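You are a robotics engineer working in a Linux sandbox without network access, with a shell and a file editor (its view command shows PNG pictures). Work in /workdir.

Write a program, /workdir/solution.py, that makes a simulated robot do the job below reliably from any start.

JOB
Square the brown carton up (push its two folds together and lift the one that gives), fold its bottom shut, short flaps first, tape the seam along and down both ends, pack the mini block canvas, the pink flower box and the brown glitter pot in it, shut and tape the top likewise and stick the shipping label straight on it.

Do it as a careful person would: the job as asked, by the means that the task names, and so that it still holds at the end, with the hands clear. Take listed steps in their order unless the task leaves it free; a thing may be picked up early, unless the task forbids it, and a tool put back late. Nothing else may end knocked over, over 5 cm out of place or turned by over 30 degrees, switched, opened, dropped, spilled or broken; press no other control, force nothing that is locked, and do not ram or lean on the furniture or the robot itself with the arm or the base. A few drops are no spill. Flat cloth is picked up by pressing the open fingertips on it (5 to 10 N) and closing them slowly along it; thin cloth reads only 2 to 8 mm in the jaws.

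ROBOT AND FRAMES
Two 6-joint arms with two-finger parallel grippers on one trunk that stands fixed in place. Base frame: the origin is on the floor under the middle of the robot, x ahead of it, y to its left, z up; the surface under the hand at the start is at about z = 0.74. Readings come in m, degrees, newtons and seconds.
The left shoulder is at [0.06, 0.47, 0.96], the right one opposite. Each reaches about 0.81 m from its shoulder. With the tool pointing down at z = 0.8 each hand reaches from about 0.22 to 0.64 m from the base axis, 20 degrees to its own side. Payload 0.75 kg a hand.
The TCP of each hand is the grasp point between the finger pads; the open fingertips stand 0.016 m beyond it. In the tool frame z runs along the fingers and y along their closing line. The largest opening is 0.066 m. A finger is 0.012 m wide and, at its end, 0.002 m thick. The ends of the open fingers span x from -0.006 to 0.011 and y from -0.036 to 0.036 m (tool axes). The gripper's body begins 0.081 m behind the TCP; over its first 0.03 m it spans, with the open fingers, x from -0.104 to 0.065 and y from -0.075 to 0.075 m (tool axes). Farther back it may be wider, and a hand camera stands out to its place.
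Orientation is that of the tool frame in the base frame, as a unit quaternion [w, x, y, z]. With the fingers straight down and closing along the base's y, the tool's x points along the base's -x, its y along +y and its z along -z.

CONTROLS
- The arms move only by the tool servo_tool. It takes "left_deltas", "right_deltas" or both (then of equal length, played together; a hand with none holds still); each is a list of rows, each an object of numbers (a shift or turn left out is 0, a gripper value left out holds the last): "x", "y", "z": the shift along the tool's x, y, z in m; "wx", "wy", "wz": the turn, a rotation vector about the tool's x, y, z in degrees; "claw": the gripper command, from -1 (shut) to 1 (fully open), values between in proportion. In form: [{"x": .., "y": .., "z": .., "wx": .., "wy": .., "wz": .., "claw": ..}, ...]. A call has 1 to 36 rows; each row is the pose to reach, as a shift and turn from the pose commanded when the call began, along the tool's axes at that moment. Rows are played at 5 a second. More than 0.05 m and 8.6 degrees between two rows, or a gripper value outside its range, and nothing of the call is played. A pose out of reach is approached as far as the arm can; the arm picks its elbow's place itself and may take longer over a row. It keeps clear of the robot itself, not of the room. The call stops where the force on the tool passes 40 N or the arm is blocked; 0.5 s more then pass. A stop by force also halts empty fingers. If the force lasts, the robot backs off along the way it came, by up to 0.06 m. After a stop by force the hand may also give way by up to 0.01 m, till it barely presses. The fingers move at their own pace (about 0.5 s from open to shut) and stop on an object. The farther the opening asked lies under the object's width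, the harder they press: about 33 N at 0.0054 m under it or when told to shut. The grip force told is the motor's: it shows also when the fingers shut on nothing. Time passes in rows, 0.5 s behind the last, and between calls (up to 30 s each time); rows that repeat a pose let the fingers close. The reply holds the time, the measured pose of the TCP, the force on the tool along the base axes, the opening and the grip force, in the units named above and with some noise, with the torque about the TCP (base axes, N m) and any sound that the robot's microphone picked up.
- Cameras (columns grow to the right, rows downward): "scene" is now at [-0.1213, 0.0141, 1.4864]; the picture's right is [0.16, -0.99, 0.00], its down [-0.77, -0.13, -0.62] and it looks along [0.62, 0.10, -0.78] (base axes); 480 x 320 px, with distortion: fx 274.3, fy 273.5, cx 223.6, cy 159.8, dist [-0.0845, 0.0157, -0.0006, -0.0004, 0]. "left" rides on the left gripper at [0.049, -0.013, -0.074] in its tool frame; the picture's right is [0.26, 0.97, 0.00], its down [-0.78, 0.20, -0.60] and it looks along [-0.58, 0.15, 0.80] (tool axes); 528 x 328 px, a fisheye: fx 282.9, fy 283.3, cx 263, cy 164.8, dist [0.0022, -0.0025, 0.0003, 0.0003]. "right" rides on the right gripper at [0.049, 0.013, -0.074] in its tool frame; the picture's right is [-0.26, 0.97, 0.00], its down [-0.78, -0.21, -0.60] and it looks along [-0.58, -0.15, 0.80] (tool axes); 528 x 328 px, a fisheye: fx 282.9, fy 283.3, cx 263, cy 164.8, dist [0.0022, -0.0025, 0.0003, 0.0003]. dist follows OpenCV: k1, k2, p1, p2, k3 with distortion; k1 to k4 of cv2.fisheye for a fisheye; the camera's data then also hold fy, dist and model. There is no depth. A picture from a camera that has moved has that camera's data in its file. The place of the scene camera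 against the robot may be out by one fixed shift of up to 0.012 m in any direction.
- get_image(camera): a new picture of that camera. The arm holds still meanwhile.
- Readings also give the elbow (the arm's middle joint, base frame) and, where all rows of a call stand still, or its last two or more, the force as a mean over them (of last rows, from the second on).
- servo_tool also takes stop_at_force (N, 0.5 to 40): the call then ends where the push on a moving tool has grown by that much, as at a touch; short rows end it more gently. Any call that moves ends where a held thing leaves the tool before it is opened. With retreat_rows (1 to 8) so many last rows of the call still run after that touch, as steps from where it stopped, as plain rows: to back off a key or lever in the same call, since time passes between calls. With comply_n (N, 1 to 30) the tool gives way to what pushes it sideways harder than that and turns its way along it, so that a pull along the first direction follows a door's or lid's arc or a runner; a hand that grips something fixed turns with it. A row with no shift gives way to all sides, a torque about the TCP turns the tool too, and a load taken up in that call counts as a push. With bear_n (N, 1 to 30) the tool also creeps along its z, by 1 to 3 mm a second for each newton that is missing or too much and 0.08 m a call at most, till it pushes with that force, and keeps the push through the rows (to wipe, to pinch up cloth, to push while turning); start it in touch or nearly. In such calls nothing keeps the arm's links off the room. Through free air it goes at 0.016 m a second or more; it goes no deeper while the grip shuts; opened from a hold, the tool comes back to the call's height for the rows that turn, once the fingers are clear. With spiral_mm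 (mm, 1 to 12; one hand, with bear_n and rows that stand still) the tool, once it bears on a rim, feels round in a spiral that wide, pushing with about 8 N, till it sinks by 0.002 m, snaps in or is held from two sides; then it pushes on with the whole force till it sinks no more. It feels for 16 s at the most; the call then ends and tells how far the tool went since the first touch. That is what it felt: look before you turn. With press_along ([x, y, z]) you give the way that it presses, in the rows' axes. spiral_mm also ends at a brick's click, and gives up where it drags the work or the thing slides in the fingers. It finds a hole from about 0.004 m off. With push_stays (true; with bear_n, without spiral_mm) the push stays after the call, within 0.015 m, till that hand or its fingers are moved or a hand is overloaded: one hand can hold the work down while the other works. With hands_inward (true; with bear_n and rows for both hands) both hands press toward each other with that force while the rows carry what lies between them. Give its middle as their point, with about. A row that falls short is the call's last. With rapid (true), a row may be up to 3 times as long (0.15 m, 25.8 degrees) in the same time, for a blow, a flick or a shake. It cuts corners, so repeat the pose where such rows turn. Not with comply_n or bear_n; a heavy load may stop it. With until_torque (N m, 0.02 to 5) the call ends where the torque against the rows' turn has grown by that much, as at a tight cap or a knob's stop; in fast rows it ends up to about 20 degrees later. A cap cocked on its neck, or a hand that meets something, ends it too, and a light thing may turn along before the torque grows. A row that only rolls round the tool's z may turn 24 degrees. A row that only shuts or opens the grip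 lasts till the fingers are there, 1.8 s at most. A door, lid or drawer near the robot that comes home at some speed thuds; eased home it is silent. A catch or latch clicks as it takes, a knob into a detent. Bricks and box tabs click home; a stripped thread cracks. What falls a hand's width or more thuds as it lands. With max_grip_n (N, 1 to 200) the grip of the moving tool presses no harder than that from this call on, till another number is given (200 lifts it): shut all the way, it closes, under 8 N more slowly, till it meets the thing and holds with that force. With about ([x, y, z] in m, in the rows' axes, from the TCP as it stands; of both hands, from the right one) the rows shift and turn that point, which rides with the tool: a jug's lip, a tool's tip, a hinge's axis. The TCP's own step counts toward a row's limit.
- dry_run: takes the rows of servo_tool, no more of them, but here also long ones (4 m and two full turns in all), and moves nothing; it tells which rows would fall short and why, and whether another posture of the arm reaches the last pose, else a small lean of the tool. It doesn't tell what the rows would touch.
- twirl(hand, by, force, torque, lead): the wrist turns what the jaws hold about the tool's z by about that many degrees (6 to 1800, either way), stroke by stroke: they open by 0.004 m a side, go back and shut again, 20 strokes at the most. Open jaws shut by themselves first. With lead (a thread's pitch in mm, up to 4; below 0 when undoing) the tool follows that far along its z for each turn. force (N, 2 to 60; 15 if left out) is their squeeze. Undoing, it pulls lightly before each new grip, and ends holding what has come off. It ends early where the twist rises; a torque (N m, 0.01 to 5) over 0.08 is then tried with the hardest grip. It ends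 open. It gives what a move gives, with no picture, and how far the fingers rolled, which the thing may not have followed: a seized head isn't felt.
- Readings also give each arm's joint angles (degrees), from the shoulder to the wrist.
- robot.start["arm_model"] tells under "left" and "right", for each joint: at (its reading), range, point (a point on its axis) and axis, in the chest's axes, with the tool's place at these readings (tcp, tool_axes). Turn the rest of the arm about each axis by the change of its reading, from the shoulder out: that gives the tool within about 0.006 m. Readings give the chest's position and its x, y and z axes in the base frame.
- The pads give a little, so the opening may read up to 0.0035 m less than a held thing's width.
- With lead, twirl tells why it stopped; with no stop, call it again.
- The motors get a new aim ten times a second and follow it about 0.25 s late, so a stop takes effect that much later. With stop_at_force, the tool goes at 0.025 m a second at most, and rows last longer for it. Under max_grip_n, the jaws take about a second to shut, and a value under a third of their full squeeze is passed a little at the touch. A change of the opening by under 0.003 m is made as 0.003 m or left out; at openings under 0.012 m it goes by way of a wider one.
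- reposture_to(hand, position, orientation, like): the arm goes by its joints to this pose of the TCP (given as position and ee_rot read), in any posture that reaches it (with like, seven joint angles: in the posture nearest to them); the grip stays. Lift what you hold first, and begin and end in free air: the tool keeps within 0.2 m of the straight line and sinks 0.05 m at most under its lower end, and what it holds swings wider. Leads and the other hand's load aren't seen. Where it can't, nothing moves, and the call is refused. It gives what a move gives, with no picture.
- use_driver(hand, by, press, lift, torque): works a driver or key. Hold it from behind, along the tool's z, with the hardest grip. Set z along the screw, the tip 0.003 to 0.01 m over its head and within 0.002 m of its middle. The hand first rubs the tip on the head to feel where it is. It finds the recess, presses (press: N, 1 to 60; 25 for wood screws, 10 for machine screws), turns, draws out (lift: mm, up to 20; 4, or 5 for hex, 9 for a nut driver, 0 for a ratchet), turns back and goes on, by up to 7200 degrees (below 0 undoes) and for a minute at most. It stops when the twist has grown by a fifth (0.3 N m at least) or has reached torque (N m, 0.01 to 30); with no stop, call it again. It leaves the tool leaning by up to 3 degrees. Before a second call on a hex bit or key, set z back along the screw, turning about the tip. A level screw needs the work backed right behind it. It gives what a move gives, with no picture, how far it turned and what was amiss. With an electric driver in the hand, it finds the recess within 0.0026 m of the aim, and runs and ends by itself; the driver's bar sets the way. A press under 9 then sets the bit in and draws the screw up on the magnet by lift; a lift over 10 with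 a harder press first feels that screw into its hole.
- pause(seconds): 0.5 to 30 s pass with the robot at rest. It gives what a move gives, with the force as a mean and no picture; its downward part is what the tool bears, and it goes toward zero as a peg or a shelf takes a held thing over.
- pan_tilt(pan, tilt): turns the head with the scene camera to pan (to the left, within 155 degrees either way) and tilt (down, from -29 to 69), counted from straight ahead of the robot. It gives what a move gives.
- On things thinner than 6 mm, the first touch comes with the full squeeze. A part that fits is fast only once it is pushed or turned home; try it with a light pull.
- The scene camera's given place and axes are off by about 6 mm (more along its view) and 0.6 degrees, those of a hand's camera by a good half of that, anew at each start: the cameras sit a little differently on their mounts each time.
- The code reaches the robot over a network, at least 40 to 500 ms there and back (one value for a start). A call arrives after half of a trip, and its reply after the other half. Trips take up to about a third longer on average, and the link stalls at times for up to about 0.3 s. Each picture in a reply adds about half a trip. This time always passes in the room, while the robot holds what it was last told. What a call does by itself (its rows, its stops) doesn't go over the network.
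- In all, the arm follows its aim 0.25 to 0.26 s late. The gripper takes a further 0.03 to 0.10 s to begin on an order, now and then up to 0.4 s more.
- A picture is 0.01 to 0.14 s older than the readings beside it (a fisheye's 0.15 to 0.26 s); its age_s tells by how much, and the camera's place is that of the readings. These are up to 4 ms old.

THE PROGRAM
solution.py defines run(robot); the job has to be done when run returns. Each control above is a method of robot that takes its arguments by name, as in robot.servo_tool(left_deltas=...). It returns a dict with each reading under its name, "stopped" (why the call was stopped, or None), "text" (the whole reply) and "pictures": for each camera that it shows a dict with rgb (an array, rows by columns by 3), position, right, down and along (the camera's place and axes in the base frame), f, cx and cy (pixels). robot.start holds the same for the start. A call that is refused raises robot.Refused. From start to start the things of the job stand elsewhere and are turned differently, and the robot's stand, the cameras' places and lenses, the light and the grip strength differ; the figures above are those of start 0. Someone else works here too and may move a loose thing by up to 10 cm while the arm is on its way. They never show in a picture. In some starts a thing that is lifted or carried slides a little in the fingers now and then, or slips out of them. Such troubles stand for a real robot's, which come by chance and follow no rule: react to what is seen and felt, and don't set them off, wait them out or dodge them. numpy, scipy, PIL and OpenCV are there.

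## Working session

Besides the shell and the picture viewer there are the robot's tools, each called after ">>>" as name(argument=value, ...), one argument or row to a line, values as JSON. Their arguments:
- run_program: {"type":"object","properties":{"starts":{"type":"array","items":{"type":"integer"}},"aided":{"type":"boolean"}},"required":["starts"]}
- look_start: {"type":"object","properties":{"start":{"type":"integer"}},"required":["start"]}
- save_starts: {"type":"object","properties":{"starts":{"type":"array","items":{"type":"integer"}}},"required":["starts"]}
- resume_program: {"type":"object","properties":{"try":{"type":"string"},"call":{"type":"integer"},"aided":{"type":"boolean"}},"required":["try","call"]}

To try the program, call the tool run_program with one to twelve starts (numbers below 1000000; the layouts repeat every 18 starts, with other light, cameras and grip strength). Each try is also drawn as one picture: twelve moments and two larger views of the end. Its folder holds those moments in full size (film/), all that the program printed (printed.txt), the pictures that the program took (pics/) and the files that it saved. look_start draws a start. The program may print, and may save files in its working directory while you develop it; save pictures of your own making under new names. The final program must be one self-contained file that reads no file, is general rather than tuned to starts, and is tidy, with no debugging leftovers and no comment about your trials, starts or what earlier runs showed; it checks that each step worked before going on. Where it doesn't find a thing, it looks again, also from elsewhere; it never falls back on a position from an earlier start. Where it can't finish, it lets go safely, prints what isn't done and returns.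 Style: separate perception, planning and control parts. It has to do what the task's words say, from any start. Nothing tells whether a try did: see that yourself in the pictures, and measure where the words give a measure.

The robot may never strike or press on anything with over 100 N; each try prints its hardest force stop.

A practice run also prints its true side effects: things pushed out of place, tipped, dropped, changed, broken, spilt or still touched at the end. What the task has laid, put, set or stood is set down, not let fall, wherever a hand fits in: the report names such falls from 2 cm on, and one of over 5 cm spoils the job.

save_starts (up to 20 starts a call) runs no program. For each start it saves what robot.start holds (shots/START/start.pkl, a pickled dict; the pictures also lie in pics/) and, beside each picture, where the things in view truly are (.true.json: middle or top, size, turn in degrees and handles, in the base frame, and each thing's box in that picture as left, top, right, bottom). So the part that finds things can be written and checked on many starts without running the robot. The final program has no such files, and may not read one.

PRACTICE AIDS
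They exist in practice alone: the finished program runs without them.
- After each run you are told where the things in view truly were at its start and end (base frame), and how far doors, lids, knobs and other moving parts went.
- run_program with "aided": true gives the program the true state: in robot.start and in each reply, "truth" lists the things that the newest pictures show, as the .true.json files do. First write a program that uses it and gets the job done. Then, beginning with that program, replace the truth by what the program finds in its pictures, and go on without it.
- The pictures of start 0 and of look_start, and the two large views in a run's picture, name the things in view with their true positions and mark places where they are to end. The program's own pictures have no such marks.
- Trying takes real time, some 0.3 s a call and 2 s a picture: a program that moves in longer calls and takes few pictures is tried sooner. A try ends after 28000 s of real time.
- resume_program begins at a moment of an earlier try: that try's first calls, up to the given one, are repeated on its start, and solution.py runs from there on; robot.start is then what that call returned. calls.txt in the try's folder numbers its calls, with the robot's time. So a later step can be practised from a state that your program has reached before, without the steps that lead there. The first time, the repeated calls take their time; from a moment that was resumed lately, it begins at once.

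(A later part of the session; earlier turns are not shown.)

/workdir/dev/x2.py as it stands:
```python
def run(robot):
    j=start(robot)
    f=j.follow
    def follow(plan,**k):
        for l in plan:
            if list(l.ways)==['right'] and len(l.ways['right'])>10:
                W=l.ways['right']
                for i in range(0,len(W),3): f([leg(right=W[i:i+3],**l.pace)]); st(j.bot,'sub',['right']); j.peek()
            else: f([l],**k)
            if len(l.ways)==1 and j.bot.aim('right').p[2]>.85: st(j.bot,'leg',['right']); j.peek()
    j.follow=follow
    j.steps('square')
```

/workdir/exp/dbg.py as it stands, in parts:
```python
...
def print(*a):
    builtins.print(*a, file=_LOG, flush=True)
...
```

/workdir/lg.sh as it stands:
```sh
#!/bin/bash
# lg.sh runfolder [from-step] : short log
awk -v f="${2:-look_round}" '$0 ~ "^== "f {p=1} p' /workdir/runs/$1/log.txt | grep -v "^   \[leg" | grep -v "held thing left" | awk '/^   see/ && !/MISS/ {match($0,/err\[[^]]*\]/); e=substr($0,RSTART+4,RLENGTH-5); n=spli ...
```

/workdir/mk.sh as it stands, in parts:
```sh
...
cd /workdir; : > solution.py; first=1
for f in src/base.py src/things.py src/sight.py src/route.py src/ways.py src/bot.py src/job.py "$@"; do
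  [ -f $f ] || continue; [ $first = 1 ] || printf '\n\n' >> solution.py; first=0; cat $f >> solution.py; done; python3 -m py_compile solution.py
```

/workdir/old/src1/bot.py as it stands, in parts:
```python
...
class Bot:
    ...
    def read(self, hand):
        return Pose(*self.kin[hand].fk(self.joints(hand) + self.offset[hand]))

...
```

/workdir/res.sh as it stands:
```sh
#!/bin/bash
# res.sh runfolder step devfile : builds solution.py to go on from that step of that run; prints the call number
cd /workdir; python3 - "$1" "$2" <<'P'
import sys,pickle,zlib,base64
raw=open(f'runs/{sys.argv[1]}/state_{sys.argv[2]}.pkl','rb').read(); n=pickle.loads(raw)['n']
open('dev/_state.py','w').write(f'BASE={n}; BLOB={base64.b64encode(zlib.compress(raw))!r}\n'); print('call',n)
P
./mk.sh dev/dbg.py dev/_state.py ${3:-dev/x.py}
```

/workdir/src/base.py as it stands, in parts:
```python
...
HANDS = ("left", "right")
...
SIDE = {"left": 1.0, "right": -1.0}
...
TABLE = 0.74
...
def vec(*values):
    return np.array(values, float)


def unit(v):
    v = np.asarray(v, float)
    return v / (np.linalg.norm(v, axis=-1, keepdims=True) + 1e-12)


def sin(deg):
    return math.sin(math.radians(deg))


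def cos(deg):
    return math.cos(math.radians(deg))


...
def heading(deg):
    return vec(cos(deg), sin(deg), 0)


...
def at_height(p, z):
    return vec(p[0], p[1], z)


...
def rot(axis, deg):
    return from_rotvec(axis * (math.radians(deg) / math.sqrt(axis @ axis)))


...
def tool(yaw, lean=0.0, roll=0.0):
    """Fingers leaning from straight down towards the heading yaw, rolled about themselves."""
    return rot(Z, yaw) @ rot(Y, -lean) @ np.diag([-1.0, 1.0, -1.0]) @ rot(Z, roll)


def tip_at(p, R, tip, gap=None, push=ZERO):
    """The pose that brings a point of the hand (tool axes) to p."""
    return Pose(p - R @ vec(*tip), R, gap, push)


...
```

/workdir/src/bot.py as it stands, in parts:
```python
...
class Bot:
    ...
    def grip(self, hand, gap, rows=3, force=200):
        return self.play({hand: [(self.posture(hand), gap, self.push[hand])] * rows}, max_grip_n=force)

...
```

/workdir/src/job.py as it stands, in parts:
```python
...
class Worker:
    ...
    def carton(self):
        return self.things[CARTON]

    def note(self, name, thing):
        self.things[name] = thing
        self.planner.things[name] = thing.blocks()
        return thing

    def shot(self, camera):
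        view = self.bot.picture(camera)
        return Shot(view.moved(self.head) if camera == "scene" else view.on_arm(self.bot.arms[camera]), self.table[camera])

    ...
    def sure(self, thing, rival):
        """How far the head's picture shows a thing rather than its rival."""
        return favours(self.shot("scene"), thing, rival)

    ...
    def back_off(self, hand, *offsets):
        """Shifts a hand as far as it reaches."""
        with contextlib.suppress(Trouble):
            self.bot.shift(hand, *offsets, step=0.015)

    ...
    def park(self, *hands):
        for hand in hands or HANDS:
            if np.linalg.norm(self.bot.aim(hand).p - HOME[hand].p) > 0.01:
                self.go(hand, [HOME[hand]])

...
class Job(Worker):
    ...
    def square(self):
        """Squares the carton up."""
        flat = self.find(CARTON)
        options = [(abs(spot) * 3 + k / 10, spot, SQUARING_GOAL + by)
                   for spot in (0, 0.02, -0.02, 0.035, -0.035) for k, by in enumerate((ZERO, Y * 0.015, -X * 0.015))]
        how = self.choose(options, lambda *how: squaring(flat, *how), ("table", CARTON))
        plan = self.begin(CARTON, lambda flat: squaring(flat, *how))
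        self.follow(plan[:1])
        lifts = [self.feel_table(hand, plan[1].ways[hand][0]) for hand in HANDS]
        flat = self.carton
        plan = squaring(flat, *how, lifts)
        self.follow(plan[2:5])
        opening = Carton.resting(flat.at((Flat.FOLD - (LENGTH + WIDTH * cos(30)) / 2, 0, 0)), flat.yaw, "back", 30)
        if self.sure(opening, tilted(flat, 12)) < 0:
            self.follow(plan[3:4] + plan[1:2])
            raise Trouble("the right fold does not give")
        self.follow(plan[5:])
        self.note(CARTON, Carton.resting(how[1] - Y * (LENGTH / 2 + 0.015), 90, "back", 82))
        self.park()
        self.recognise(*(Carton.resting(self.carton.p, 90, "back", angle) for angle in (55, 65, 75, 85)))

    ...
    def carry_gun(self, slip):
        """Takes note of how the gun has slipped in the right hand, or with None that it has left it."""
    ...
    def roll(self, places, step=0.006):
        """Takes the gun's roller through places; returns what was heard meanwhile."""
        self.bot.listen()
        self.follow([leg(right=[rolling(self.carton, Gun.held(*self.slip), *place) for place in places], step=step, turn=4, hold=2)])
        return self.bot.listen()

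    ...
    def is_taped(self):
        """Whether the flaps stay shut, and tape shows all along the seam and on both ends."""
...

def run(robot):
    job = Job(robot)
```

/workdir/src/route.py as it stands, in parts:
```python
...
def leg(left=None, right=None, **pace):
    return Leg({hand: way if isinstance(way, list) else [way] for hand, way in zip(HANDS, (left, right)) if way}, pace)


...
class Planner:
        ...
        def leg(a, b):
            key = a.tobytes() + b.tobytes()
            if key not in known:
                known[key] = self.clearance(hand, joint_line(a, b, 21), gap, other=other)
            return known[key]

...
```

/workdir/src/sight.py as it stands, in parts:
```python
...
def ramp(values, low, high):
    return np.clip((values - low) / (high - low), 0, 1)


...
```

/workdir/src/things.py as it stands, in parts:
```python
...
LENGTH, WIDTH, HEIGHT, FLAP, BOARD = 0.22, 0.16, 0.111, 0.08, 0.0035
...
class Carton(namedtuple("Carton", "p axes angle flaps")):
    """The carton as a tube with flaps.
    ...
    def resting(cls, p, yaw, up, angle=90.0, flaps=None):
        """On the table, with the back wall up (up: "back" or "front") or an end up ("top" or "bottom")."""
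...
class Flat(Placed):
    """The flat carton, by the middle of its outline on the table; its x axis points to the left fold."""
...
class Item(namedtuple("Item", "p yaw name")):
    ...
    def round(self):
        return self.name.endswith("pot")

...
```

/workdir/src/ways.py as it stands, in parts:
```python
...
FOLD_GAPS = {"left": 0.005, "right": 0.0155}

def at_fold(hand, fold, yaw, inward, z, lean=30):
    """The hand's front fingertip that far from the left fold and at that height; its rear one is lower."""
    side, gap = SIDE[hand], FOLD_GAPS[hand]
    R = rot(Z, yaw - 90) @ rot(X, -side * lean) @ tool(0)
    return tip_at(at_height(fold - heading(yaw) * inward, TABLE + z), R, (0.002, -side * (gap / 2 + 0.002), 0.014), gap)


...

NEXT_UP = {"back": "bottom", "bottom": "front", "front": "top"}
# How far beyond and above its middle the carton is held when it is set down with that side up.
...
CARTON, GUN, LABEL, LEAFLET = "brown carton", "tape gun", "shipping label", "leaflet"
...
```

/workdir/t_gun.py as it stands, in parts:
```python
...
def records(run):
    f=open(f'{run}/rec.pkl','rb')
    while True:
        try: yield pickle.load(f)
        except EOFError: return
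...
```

>>> run_program(
  starts=[0,1,2],
  aided=true,
)

```text
start 0: the program ran to its end; ended at 409 s after 221 calls; force stops 0; side effects: order carton back bottom is still touched; tape gun is still touched; picture: runs/084_start0/film.png
truly, at the start (base frame, m): brown carton middle [0.422, -0.118, 0.742], turned -86.0 degrees; mini block canvas middle [0.333, 0.07, 0.757], turned -72.0 degrees; brown carton inside top [0.373, -0.122, 0.823], turned -86.0 degrees; pink flower box middle [0.364, 0.203, 0.757], turned -141.0 degrees; brown glitter pot middle [0.497, 0.037, 0.76], turned -92.0 degrees; shipping label middle [0.49, 0.184, 0.815], turned -94.0 degrees; label feeder middle [0.516, 0.182, 0.777], turned -94.0 degrees; brown carton back bottom flap middle [0.339, -0.285, 0.751], turned to 0.0 degrees (shut 90.0, open 0.0); brown carton left bottom flap middle [0.328, -0.095, 0.748], turned to 0.0 degrees (shut 90.0, open 0.0); brown carton back wall middle [0.435, -0.278, 0.751], turned to 178.0 degrees (shut 90.0, open 0.0); brown carton left wall middle [0.42, -0.088, 0.748], turned to 2.0 degrees (shut 90.0, open 0.0); brown carton front bottom flap middle [0.326, -0.125, 0.742], turned to 0.0 degrees (shut 90.0, open 0.0); brown carton back top flap middle [0.531, -0.27, 0.751], turned to 0.0 degrees (shut 90.0, open 0.0); brown carton left top flap middle [0.512, -0.081, 0.748], turned to 0.0 degrees (shut 90.0, open 0.0); brown carton front top flap middle [0.518, -0.111, 0.742], turned to 0.0 degrees (shut 90.0, open 0.0); carton leaflet middle [0.728, -0.132, 0.873], turned -94.0 degrees
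truly, at the end (base frame, m): brown carton middle [0.335, -0.236, 0.876], turned -61.0 degrees; mini block canvas middle [0.385, 0.317, 0.757], turned 70.0 degrees; brown carton inside top [0.406, -0.196, 0.926], turned -61.0 degrees; pink flower box middle [0.364, 0.203, 0.757], turned -141.0 degrees; brown glitter pot middle [0.497, 0.037, 0.76], turned -92.0 degrees; shipping label middle [0.49, 0.184, 0.815], turned -94.0 degrees; red tape gun middle [0.329, -0.05, 1.017], turned -66.0 degrees; brown carton left bottom flap middle [0.371, -0.137, 0.924], turned to 96.2 degrees (shut 90.0, open 0.0); brown carton back bottom flap middle [0.445, -0.181, 0.932], turned to 90.4 degrees (shut 90.0, open 0.0); brown carton left wall middle [0.353, -0.101, 0.876], turned to 87.6 degrees (shut 90.0, open 0.0); brown carton back wall middle [0.48, -0.162, 0.876], turned to 92.4 degrees (shut 90.0, open 0.0); brown carton front bottom flap middle [0.37, -0.216, 0.932], turned to 90.4 degrees (shut 90.0, open 0.0); brown carton left top flap middle [0.353, -0.101, 0.784], turned to -0.0 degrees (shut 90.0, open 0.0); brown carton back top flap middle [0.48, -0.162, 0.78], turned to 0.2 degrees (shut 90.0, open 0.0); brown carton front top flap middle [0.335, -0.236, 0.78], turned to 0.6 degrees (shut 90.0, open 0.0); carton leaflet middle [0.728, -0.132, 0.873], turned -94.0 degrees
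truly, parts that move: brown carton back bottom flap turns from 90 (shut) to 0 (open) degrees: 0 at the start, 0 to 90.7 on the way, 90.4 at the end; brown carton left bottom flap turns from 90 (shut) to 0 (open) degrees: 0 at the start, 0 to 163.9 on the way, 96.2 at the end; brown carton back wall turns from 90 (shut) to 0 (open) degrees: 178 at the start, 45 to 178 on the way, 92.4 at the end; brown carton left wall turns from 90 (shut) to 0 (open) degrees: 2 at the start, 2 to 135 on the way, 87.6 at the end; brown carton front bottom flap turns from 90 (shut) to 0 (open) degrees: 0 at the start, 0 to 90.5 on the way, 90.4 at the end; brown carton back top flap turns from 90 (shut) to 0 (open) degrees: 0 at the start, 0 to 8.1 on the way, 0.2 at the end; brown carton left top flap turns from 90 (shut) to 0 (open) degrees: 0 at the start, 0 to 0 on the way, -0 at the end; brown carton front top flap turns from 90 (shut) to 0 (open) degrees: 0 at the start, -2.8 to 1 on the way, 0.6 at the end
TROUBLE tape the tape is not cut

start 1: the program ran to its end; ended at 263 s after 160 calls; force stops 0; side effects: none; picture: runs/084_start1/film.png
truly, at the start (base frame, m): brown carton middle [0.413, -0.122, 0.742], turned -94.0 degrees; mini block canvas middle [0.299, 0.066, 0.757], turned -100.0 degrees; brown carton inside top [0.364, -0.119, 0.823], turned -94.0 degrees; pink flower box middle [0.326, 0.215, 0.757], turned 162.0 degrees; brown glitter pot middle [0.41, 0.093, 0.76], turned -62.0 degrees; shipping label middle [0.556, 0.093, 0.815], turned -69.0 degrees; brown carton left bottom flap middle [0.323, -0.086, 0.748], turned to 0.0 degrees (shut 90.0, open 0.0); brown carton front bottom flap middle [0.317, -0.116, 0.742], turned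 to 0.0 degrees (shut 90.0, open 0.0); brown carton left wall middle [0.415, -0.092, 0.748], turned to 2.0 degrees (shut 90.0, open 0.0); label feeder middle [0.58, 0.102, 0.777], turned -69.0 degrees; brown carton back bottom flap middle [0.306, -0.275, 0.751], turned to 0.0 degrees (shut 90.0, open 0.0); brown carton back wall middle [0.402, -0.282, 0.751], turned to 178.0 degrees (shut 90.0, open 0.0); brown carton left top flap middle [0.507, -0.099, 0.748], turned to 0.0 degrees (shut 90.0, open 0.0); brown carton front top flap middle [0.509, -0.129, 0.742], turned to 0.0 degrees (shut 90.0, open 0.0); brown carton back top flap middle [0.498, -0.288, 0.751], turned to 0.0 degrees (shut 90.0, open 0.0); carton leaflet middle [0.667, -0.206, 0.873], turned -90.0 degrees
truly, at the end (base frame, m): brown carton middle [0.353, -0.172, 0.742], turned -37.0 degrees; mini block canvas middle [0.456, 0.24, 0.757], turned -110.0 degrees; brown carton inside top [0.323, -0.211, 0.823], turned -37.0 degrees; pink flower box middle [0.326, 0.215, 0.757], turned 162.0 degrees; brown glitter pot middle [0.415, 0.162, 0.76], turned -82.0 degrees; shipping label middle [0.556, 0.093, 0.815], turned -69.0 degrees; brown carton back bottom flap middle [0.357, -0.296, 0.885], turned to 0.3 degrees (shut 90.0, open 0.0); red tape gun middle [0.406, -0.531, 0.769], turned 13.0 degrees; brown carton right bottom flap middle [0.418, -0.336, 0.812], turned to -0.1 degrees (shut 90.0, open 0.0); brown carton back wall middle [0.415, -0.219, 0.885], turned to 119.3 degrees (shut 90.0, open 0.0); brown carton right wall middle [0.473, -0.262, 0.813], turned to 60.7 degrees (shut 90.0, open 0.0); brown carton left bottom flap middle [0.239, -0.202, 0.814], turned to 0.1 degrees (shut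 90.0, open 0.0); brown carton front bottom flap middle [0.295, -0.249, 0.742], turned to 1.0 degrees (shut 90.0, open 0.0); brown carton left top flap middle [0.35, -0.054, 0.815], turned to -0.7 degrees (shut 90.0, open 0.0); brown carton back top flap middle [0.473, -0.142, 0.885], turned to 0.1 degrees (shut 90.0, open 0.0); label feeder middle [0.58, 0.102, 0.777], turned -69.0 degrees
truly, parts that move: brown carton left bottom flap turns from 90 (shut) to 0 (open) degrees: 0 at the start, 0 to 0.1 on the way, 0.1 at the end; brown carton front bottom flap turns from 90 (shut) to 0 (open) degrees: 0 at the start, 0 to 1 on the way, 1 at the end; brown carton left wall turns from 90 (shut) to 0 (open) degrees: 2 at the start, 2 to 135 on the way, 38.7 at the end; brown carton back bottom flap turns from 90 (shut) to 0 (open) degrees: 0 at the start, 0 to 0.3 on the way, 0.3 at the end; brown carton back wall turns from 90 (shut) to 0 (open) degrees: 178 at the start, 45 to 178 on the way, 119.3 at the end; brown carton left top flap turns from 90 (shut) to 0 (open) degrees: 0 at the start, -0.8 to 0 on the way, -0.7 at the end; brown carton front top flap turns from 90 (shut) to 0 (open) degrees: 0 at the start, 0 to 2.5 on the way, 2.4 at the end; brown carton back top flap turns from 90 (shut) to 0 (open) degrees: 0 at the start, 0 to 0.1 on the way, 0.1 at the end
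TROUBLE turn_up the hands have no room or no reach to lift the carton

start 2: the program ran to its end; ended at 170 s after 104 calls; force stops 0; side effects: none; picture: runs/084_start2/film.png
truly, at the start (base frame, m): brown carton middle [0.442, -0.074, 0.742], turned -91.0 degrees; mini block canvas middle [0.443, 0.182, 0.757], turned -56.0 degrees; brown carton inside top [0.392, -0.073, 0.823], turned -91.0 degrees; pink flower box middle [0.431, 0.28, 0.757], turned 92.0 degrees; brown glitter pot middle [0.541, 0.116, 0.76], turned 159.0 degrees; shipping label middle [0.549, 0.256, 0.815], turned -94.0 degrees; brown carton left bottom flap middle [0.35, -0.042, 0.748], turned to 0.0 degrees (shut 90.0, open 0.0); brown carton front bottom flap middle [0.346, -0.072, 0.742], turned to 0.0 degrees (shut 90.0, open 0.0); brown carton left wall middle [0.442, -0.044, 0.748], turned to 2.0 degrees (shut 90.0, open 0.0); brown carton back bottom flap middle [0.342, -0.232, 0.751], turned to 0.0 degrees (shut 90.0, open 0.0); brown carton back wall middle [0.439, -0.234, 0.751], turned to 178.0 degrees (shut 90.0, open 0.0); brown carton left top flap middle [0.535, -0.046, 0.748], turned to 0.0 degrees (shut 90.0, open 0.0); brown carton front top flap middle [0.538, -0.076, 0.742], turned to 0.0 degrees (shut 90.0, open 0.0); brown carton back top flap middle [0.535, -0.236, 0.751], turned to 0.0 degrees (shut 90.0, open 0.0); label feeder middle [0.575, 0.254, 0.777], turned -94.0 degrees; carton leaflet middle [0.715, -0.061, 0.873], turned -95.0 degrees
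truly, at the end (base frame, m): brown carton middle [0.414, -0.158, 0.742], turned -107.0 degrees; mini block canvas middle [0.443, 0.182, 0.757], turned -56.0 degrees; brown carton inside top [0.367, -0.143, 0.823], turned -107.0 degrees; pink flower box middle [0.431, 0.28, 0.757], turned 92.0 degrees; brown glitter pot middle [0.541, 0.116, 0.76], turned 159.0 degrees; shipping label middle [0.549, 0.256, 0.815], turned -94.0 degrees; brown carton right wall middle [0.371, -0.3, 0.814], turned to 62.3 degrees (shut 90.0, open 0.0); brown carton right top flap middle [0.459, -0.327, 0.814], turned to -0.0 degrees (shut 90.0, open 0.0); brown carton right bottom flap middle [0.282, -0.273, 0.814], turned to 0.3 degrees (shut 90.0, open 0.0); brown carton back wall middle [0.392, -0.229, 0.887], turned to 117.7 degrees (shut 90.0, open 0.0); brown carton back top flap middle [0.485, -0.257, 0.887], turned to 0.1 degrees (shut 90.0, open 0.0); brown carton back bottom flap middle [0.3, -0.201, 0.887], turned to 0.1 degrees (shut 90.0, open 0.0); red tape gun middle [0.539, -0.426, 0.769], turned 3.0 degrees; label feeder middle [0.575, 0.254, 0.777], turned -94.0 degrees; brown carton left bottom flap middle [0.348, -0.06, 0.815], turned to -0.0 degrees (shut 90.0, open 0.0)
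truly, parts that move: brown carton left bottom flap turns from 90 (shut) to 0 (open) degrees: 0 at the start, 0 to 0 on the way, -0 at the end; brown carton front bottom flap turns from 90 (shut) to 0 (open) degrees: 0 at the start, 0 to 0.8 on the way, 0.7 at the end; brown carton left wall turns from 90 (shut) to 0 (open) degrees: 2 at the start, 2 to 135 on the way, 62.3 at the end; brown carton back bottom flap turns from 90 (shut) to 0 (open) degrees: 0 at the start, 0 to 0.1 on the way, 0.1 at the end; brown carton back wall turns from 90 (shut) to 0 (open) degrees: 178 at the start, 45 to 178 on the way, 117.7 at the end; brown carton left top flap turns from 90 (shut) to 0 (open) degrees: 0 at the start, 0 to 0 on the way, -0 at the end; brown carton front top flap turns from 90 (shut) to 0 (open) degrees: 0 at the start, 0 to 0.5 on the way, 0.3 at the end; brown carton back top flap turns from 90 (shut) to 0 (open) degrees: 0 at the start, 0 to 0.1 on the way, 0.1 at the end
TROUBLE turn_up the hands have no room or no reach to lift the carton
```

```bash
cd /workdir && ./lg.sh 084_start0 tape 150 | tail -16; echo; ./lg.sh 084_start1 square 150; echo;  ./lg.sh 084_start2 square 150; python3 - <<'P'
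import numpy as np
from t_gun import records
for run,lo,hi in (('runs/084_start1',124,134),('runs/084_start2',92,102)):
  n=0
  for name,k,o in records(run):
    if name in('note','start'): continue
    n+=1
    if lo<=n<=hi and name=='servo_tool': print(n,round(o['time']),np.round(o['right_position'],3),np.round(o['right_ft_force']),o['right_finger_gap'],[l for l in o['text'].splitlines() if l.startswith('heard')])
P
```

```text
   !! call 193 STOP short
   gun slip [1. 0. 0.] true lean 0 [ 4. -4.  1.]
   roll [-0.15  -0.053 76.   ] -> [-148.    1.  -52.] [-0. -2.  2.] 
   gun slip [ 4. -0.  0.] true lean 1 [ 4.  3. -1.]
   roll [-0.126 -0.053 76.     6.   ] -> [-120.    1.  -54.] [-1. -9. -5.] 
   roll [-0.05   0.012 68.     2.    -7.   ] -> [-46.  -1.  10.] [-3. -7.  2.]  rip, rip, rip rip
   roll [ 0.085  0.012 50.     2.    -6.   ] -> [93. -0.  8.] [ -1. -12.   0.]  rip, rip, rip, rip
   gun slip [ 1. -0.  1.] true lean -0 [ 5.  5. -2.]
   roll [ 0.135 -0.008 30.   ] -> [134.  -3.  -9.] [ -0. -19.  -6.]  rip
   roll [ 0.126 -0.064 28.    -4.5   -1.   ] -> [120.  -6. -66.] [-2.  4.  0.] 
   roll [ 0.126 -0.064 36.    -5.   ] -> [116.  -4. -63.] [-0. 24. -7.] 
   roll [ 0.126 -0.064 42.    -6.   ] -> [110.  -4. -59.] [-0. 24. -6.] 
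   roll [ 0.126 -0.064 48.    -7.   ] -> [112.  -5. -54.] [-2. 24. -3.] 
   roll [ 0.126 -0.064 52.    -8.   ] -> [100.  -4. -53.] [-1. 21. -2.] 
   roll [ 0.126 -0.064 56.    -9.   ] -> [101.  -5. -51.] [-3. 21. -1.] 
TROUBLE the tape is not cut

== square t=153 n=99
   choose 1.0 [0.035, array([ 0.4 , -0.06,  0.74])] 0s
   sure 0.38  bw=149 lw=31 rw=31
   recognised n=132 back [ 0.409 -0.274] 76 a70 err[ 3.  1. -4.] -0 tilt9 bw=110 lw=70 rw=70
== turn_up_bottom t=208 n=132
   hug -3.9 [ 0.385 -0.195] 115 [6, 10, 0] 1s
   choose 1.0 [0] 0s
   see n=141 carton [ 0.393 -0.184] 78 s0.81 err[3. 7. 1.] 0 tilt8 bw=118 lw=62 rw=62
   hug -0.41 [ 0.385 -0.195] 112 [6, 10, 0] 2s
   see n=142 carton [ 0.393 -0.184] 78 s0.85 err[2. 7. 1.] -0 tilt8 bw=118 lw=62 rw=62
   recognised n=159 back [ 0.364 -0.205] 52 a87 err[-22.  -7.  11.] -89 tilt12 bw=119 rw=61
   see n=160 carton [ 0.363 -0.205] 53 s0.65 err[-23.  -8.  11.] -88 tilt12 bw=119 rw=61
   hug -16.56 [ 0.385 -0.195] 115 [6, 10, 0] 1s
TROUBLE the hands have no room or no reach to lift the carton

== square t=103 n=64
   choose 1.0 [0.035, array([ 0.4 , -0.06,  0.74])] 0s
   sure 0.48  bw=146 lw=34 rw=34
   recognised n=95 back [ 0.432 -0.25 ] 66 a73 err[ 1. -1. -7.] 0 tilt10 bw=107 rw=73
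== turn_up_bottom t=157 n=95
   hug -19.76 [ 0.385 -0.195] 115 [6, 10, 0] 1s
   choose 1.0 [0] 0s
   hug -0.58 [ 0.385 -0.195] 115 [6, 13, 0] 2s
TROUBLE the hands have no room or no reach to lift the carton
124 188 [ 0.364 -0.28   0.91 ] [ -7. -11.  12.] 0.016 []
125 189 [ 0.365 -0.273  0.903] [-5. -6.  6.] 0.0156 []
126 192 [ 0.364 -0.27   0.902] [-4. -3.  4.] 0.016 []
127 195 [ 0.368 -0.185  0.87 ] [-6. -8. 10.] 0.0156 []
128 202 [ 0.36  -0.311  0.938] [ 1.  2. -7.] 0.016 []
129 203 [ 0.361 -0.365  0.967] [ 2.  1. -6.] 0.016 []
130 206 [ 0.361 -0.365  0.968] [ 2.  1. -7.] 0.016 []
131 208 [ 0.317 -0.5    1.021] [ 6. -1.  3.] 0.016 []
92 153 [ 0.365 -0.365  0.966] [ 2.  1. -6.] 0.0158 []
93 155 [ 0.364 -0.365  0.966] [ 1.  2. -6.] 0.0158 []
94 157 [ 0.321 -0.498  1.019] [ 7. -1.  3.] 0.0158 []
98 161 [ 0.43  -0.246  0.976] [-9. -6. -3.] 0.0659 []
100 163 [ 0.431 -0.248  0.916] [-1. -2. 19.] 0.0659 []
101 166 [ 0.397 -0.192  0.906] [-8. -8.  0.] 0.0655 []
102 168 [ 0.4   -0.194  1.016] [ 2.  2. -5.] 0.0659 []
```

```bash
cd /workdir && ./lg.sh 084_start0 square 150 | head -5; grep -n "see n=" runs/084_start0/log.txt | tail -1 | cut -c1-120; python3 - <<'P'
w=open('src/ways.py').read()
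a=w.index('def at_fold('); b=w.index('NEXT_UP =')
w=w[:a]+'''def at_fold(hand, fold, yaw, inward, z, lean=30, gap=None):
    """The hand's front fingertip that far from the left fold and at that height; its rear one is lower."""
    side, gap = SIDE[hand], gap or FOLD_GAPS[hand]
    R = rot(Z, yaw - 90) @ rot(X, -side * lean) @ tool(0)
    return tip_at(at_height(fold - heading(yaw) * inward, TABLE + z), R, (0.002, -side * (gap / 2 + 0.002), 0.014), gap)


def opening(flat, spot, goal, lifts=(0.0, 0.0), squeeze=19.0):
    """The hands squeeze the folds at spot along them and raise the right one, and then ease it back.

    Meanwhile they bring the middle of the left fold to goal and turn the carton to face the robot.
    """
    start, end = flat.at((Flat.FOLD, spot, 0)), goal - X * spot
    span = 2 * Flat.FOLD

    def at(hand, inward, z, t=0.0, lean=30, push=(0.0, 0.0)):
        yaw = flat.yaw + (90 - flat.yaw) * t
        pose = at_fold(hand, start + (end - start) * t, yaw, inward, z + lifts[HANDS.index(hand)], lean)
        return pose._replace(push=Z * push[1] - heading(yaw) * push[0])

    def raising(*angles):
        left, right = [], []
        for angle in angles:
            t, p = ramp(angle, 30, 80), vec(LENGTH + WIDTH * cos(angle), WIDTH * sin(angle))
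            push = unit(p) * np.interp(angle, (0, 35, 90), (squeeze, squeeze * 0.85, 7))
            z = np.interp(angle, (12, 20, 30, 80, 95), (0.0035, 0.010, 0.019, 0.019, 0.014))
            left.append(at("left", 0.001, z, t, np.interp(angle, (55, 85), (30, 42)), (push[0], 0)))
            right.append(at("right", p[0] - 0.001, max(0.0085, BOARD + p[1] - 0.006 * t), t, 30, -push))
        return leg(left, right, step=0.006 if angles[-1] < 20 else 0.012, hold=2)

    return [leg(at("left", -0.012, 0.06), at("right", span + 0.012, 0.06)),
            leg(at("left", -0.009, 0.0045), at("right", span + 0.009, 0.00975), step=0.012, hold=2),
            leg(at("left", 0.001, 0.0035), at("right", span - 0.001, 0.0085), step=0.003),
            raising(0, 0, 4, 8, 12), raising(20, 25, 30), raising(*range(35, 86, 5))]


def overbending(fold, yaw, start):
    """The right hand, with one finger on top of the tube and one on its wall, bends it from the angle start to well beyond square.

    Until it is square, the left hand keeps its left fold in place.
    """
    def left(inward, z=0.0):
        return at_fold("left", fold, yaw, inward, 0.014 + z, 42)

    def right(angle, off=0.0):
        top, gap = WIDTH * sin(angle) + 2 * BOARD, 0.038
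        wall = LENGTH + ((top - BOARD - gap / 2) * cos(angle) + BOARD) / sin(angle)
        pose = at_fold("right", fold, yaw, wall - gap * cos(30) + off, top + off + np.interp(angle, (90, 105), (0.006, 0)), gap=gap)
        return pose._replace(push=-Z * np.interp(angle, (95, 110, 135), (0, 5, 9)) + heading(yaw) * 2 * ramp(angle, 85, 100))

    return [leg(left(-0.03, 0.05), right(start, 0.04)), leg(left(-0.012), right(start, 0.012), step=0.015),
            leg(left(0.001), right(start), step=0.006, hold=1),
            leg(right=[right(angle) for angle in np.linspace(start, 102, 8)], step=0.01),
            leg(left=[left(-0.04, 0.04), left(-0.15, 0.2)]),
            leg(right=[right(angle) for angle in range(105, 138, 4)], step=0.01, hold=3),
            leg(right=[right(angle) for angle in range(133, 80, -4)], step=0.008),
            leg(right=[right(81, 0.02), right(81, 0.07)])]


def squaring(flat, spot, goal, *how):
    """The opening of the carton, after which the right hand lets the fold slip between its fingers and overbends it."""
    plan, rest = opening(flat, spot, goal, *how), overbending(goal - X * spot, 90, 85)
    fold = vec(LENGTH + WIDTH * cos(85), WIDTH * sin(85))
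    return plan + [leg(right=at_fold("right", goal - X * spot, 90, fold[0], fold[1], gap=0.038), hold=2)] + rest[2:]


'''+w[b:]
open('src/ways.py','w').write(w)
j=open('src/job.py').read()
j=j.replace("Carton.resting(how[1] - Y * (LENGTH / 2 + 0.015), 90, \"back\", 82))","Carton.resting(how[1] - Y * (LENGTH / 2 + 0.005), 90, \"back\", 88))")
j=j.replace('''        opening = Carton.resting(flat''','''        ajar = Carton.resting(flat''').replace("self.sure(opening, tilted","self.sure(ajar, tilted")
open('src/job.py','w').write(j)
open('dev/x2.py','w').write('''def run(robot):
    j=start(robot)
    j.note(CARTON,Carton.resting(vec(.405,-.199,0),119,'bottom',90,{(1,'short'):0,(1,'long'):0,(-1,'short'):95,(-1,'long'):90}))
    j.carry_gun(vec(.003,0,1)); j.bot.grip('right',0.0,1)
    j.shot('scene'); j.shot('left')
    for place in [(0.14,-0.06,50),(0.155,-0.05,50),(0.17,-0.02,60),(0.17,0.04,70),(0.11,0.1,70),(0.05,0.1,70),(-0.12,0.06,65)]:
        j.roll([place],0.01); j.shot('scene')
    j.back_off("left", Z * 0.025 + j.carton.along * 0.02); j.park(); j.is_taped()
''')
P
./res.sh 084_start0 tape dev/x2.py
```

```text
== square t=122 n=71
   choose 0.07 [0, array([ 0.4 , -0.06,  0.74])] 0s
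   sure 0.33  bw=150 lw=30 rw=30
   recognised n=103 back [ 0.401 -0.189] 89 a81 err[-2.  6. -2.] 0 tilt4 bw=99 rw=81
== turn_up_bottom t=179 n=103
66:   see n=201 carton [ 0.398 -0.181] 116 s0.70 err[-1.  5. -1.] 0 tilt0 bBf=90 bw=92 fBf=90 lBf=96 lw=88 rw=88
call 166
```

>>> resume_program(
  try="084_start0",
  call=221,
  aided=true,
)

```text
start 0: the program crashed; ended at 436 s after 21 calls; force stops 0; side effects: tape gun is still touched; picture: runs/085_start0/film.png
truly, at the start (base frame, m): brown carton middle [0.422, -0.118, 0.742], turned -86.0 degrees; mini block canvas middle [0.333, 0.07, 0.757], turned -72.0 degrees; brown carton inside top [0.373, -0.122, 0.823], turned -86.0 degrees; pink flower box middle [0.364, 0.203, 0.757], turned -141.0 degrees; brown glitter pot middle [0.497, 0.037, 0.76], turned -92.0 degrees; shipping label middle [0.49, 0.184, 0.815], turned -94.0 degrees; label feeder middle [0.516, 0.182, 0.777], turned -94.0 degrees; brown carton back bottom flap middle [0.339, -0.285, 0.751], turned to 0.0 degrees (shut 90.0, open 0.0); brown carton left bottom flap middle [0.328, -0.095, 0.748], turned to 0.0 degrees (shut 90.0, open 0.0); brown carton back wall middle [0.435, -0.278, 0.751], turned to 178.0 degrees (shut 90.0, open 0.0); brown carton left wall middle [0.42, -0.088, 0.748], turned to 2.0 degrees (shut 90.0, open 0.0); brown carton front bottom flap middle [0.326, -0.125, 0.742], turned to 0.0 degrees (shut 90.0, open 0.0); brown carton back top flap middle [0.531, -0.27, 0.751], turned to 0.0 degrees (shut 90.0, open 0.0); brown carton left top flap middle [0.512, -0.081, 0.748], turned to 0.0 degrees (shut 90.0, open 0.0); brown carton front top flap middle [0.518, -0.111, 0.742], turned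 to 0.0 degrees (shut 90.0, open 0.0); carton leaflet middle [0.728, -0.132, 0.873], turned -94.0 degrees
truly, at the end (base frame, m): brown carton middle [0.335, -0.236, 0.876], turned -61.0 degrees; mini block canvas middle [0.385, 0.317, 0.757], turned 70.0 degrees; brown carton inside top [0.406, -0.196, 0.926], turned -61.0 degrees; pink flower box middle [0.364, 0.203, 0.757], turned -141.0 degrees; brown glitter pot middle [0.497, 0.037, 0.76], turned -92.0 degrees; shipping label middle [0.49, 0.184, 0.815], turned -94.0 degrees; red tape gun middle [0.517, -0.366, 1.265], turned -37.0 degrees; label feeder middle [0.516, 0.182, 0.777], turned -94.0 degrees; brown carton right bottom flap middle [0.444, -0.26, 0.924], turned to 96.4 degrees (shut 90.0, open 0.0); brown carton back bottom flap middle [0.445, -0.182, 0.932], turned to 90.4 degrees (shut 90.0, open 0.0); brown carton front bottom flap middle [0.37, -0.216, 0.932], turned to 90.3 degrees (shut 90.0, open 0.0); brown carton right wall middle [0.462, -0.296, 0.876], turned to 87.6 degrees (shut 90.0, open 0.0); brown carton left bottom flap middle [0.371, -0.137, 0.924], turned to 96.2 degrees (shut 90.0, open 0.0); brown carton back wall middle [0.48, -0.162, 0.876], turned to 92.4 degrees (shut 90.0, open 0.0); brown carton left wall middle [0.353, -0.101, 0.876], turned to 87.6 degrees (shut 90.0, open 0.0)
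truly, parts that move: brown carton back bottom flap turns from 90 (shut) to 0 (open) degrees: 0 at the start, 0 to 90.7 on the way, 90.4 at the end; brown carton left bottom flap turns from 90 (shut) to 0 (open) degrees: 0 at the start, 0 to 163.9 on the way, 96.2 at the end; brown carton back wall turns from 90 (shut) to 0 (open) degrees: 178 at the start, 45 to 178 on the way, 92.4 at the end; brown carton left wall turns from 90 (shut) to 0 (open) degrees: 2 at the start, 2 to 135 on the way, 87.6 at the end; brown carton front bottom flap turns from 90 (shut) to 0 (open) degrees: 0 at the start, 0 to 90.5 on the way, 90.3 at the end; brown carton back top flap turns from 90 (shut) to 0 (open) degrees: 0 at the start, 0 to 8.1 on the way, 0.2 at the end; brown carton left top flap turns from 90 (shut) to 0 (open) degrees: 0 at the start, 0 to 0 on the way, -0 at the end; brown carton front top flap turns from 90 (shut) to 0 (open) degrees: 0 at the start, -2.8 to 1 on the way, 0.6 at the end
Traceback (most recent call last):
  File "solution.py", line 1481, in call
    reply = getattr(self.robot, name)(**arguments)
  File "solution.py", line 2087, in call
    out = fn(**k); self.n += 1
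Refused: it found no way there; nothing moved

The above exception was the direct cause of the following exception:

Traceback (most recent call last):
  File "solution.py", line 2208, in run
    j.back_off("left", Z * 0.025 + j.carton.along * 0.02); j.park(); j.is_taped()
                                                           ~~~~~~^^
  File "solution.py", line 1688, in park
    self.go(hand, [HOME[hand]])
    ~~~~~~~^^^^^^^^^^^^^^^^^^^^
  File "solution.py", line 1682, in go
    bot.swing_to(hand, end)
    ~~~~~~~~~~~~^^^^^^^^^^^
  File "solution.py", line 1583, in swing_to
    self.call("reposture_to", hand=hand, position=p.tolist(), orientation=[w, x, y, z],
    ~~~~~~~~~^^^^^^^^^^^^^^^^^^^^^^^^^^^^^^^^^^^^^^^^^^^^^^^^^^^^^^^^^^^^^^^^^^^^^^^^^^
  File "solution.py", line 1483, in call
    raise Trouble(f"the robot refused {name}: {refusal}") from refusal
<run_path>.Trouble: the robot refused reposture_to: it found no way there; nothing moved
```

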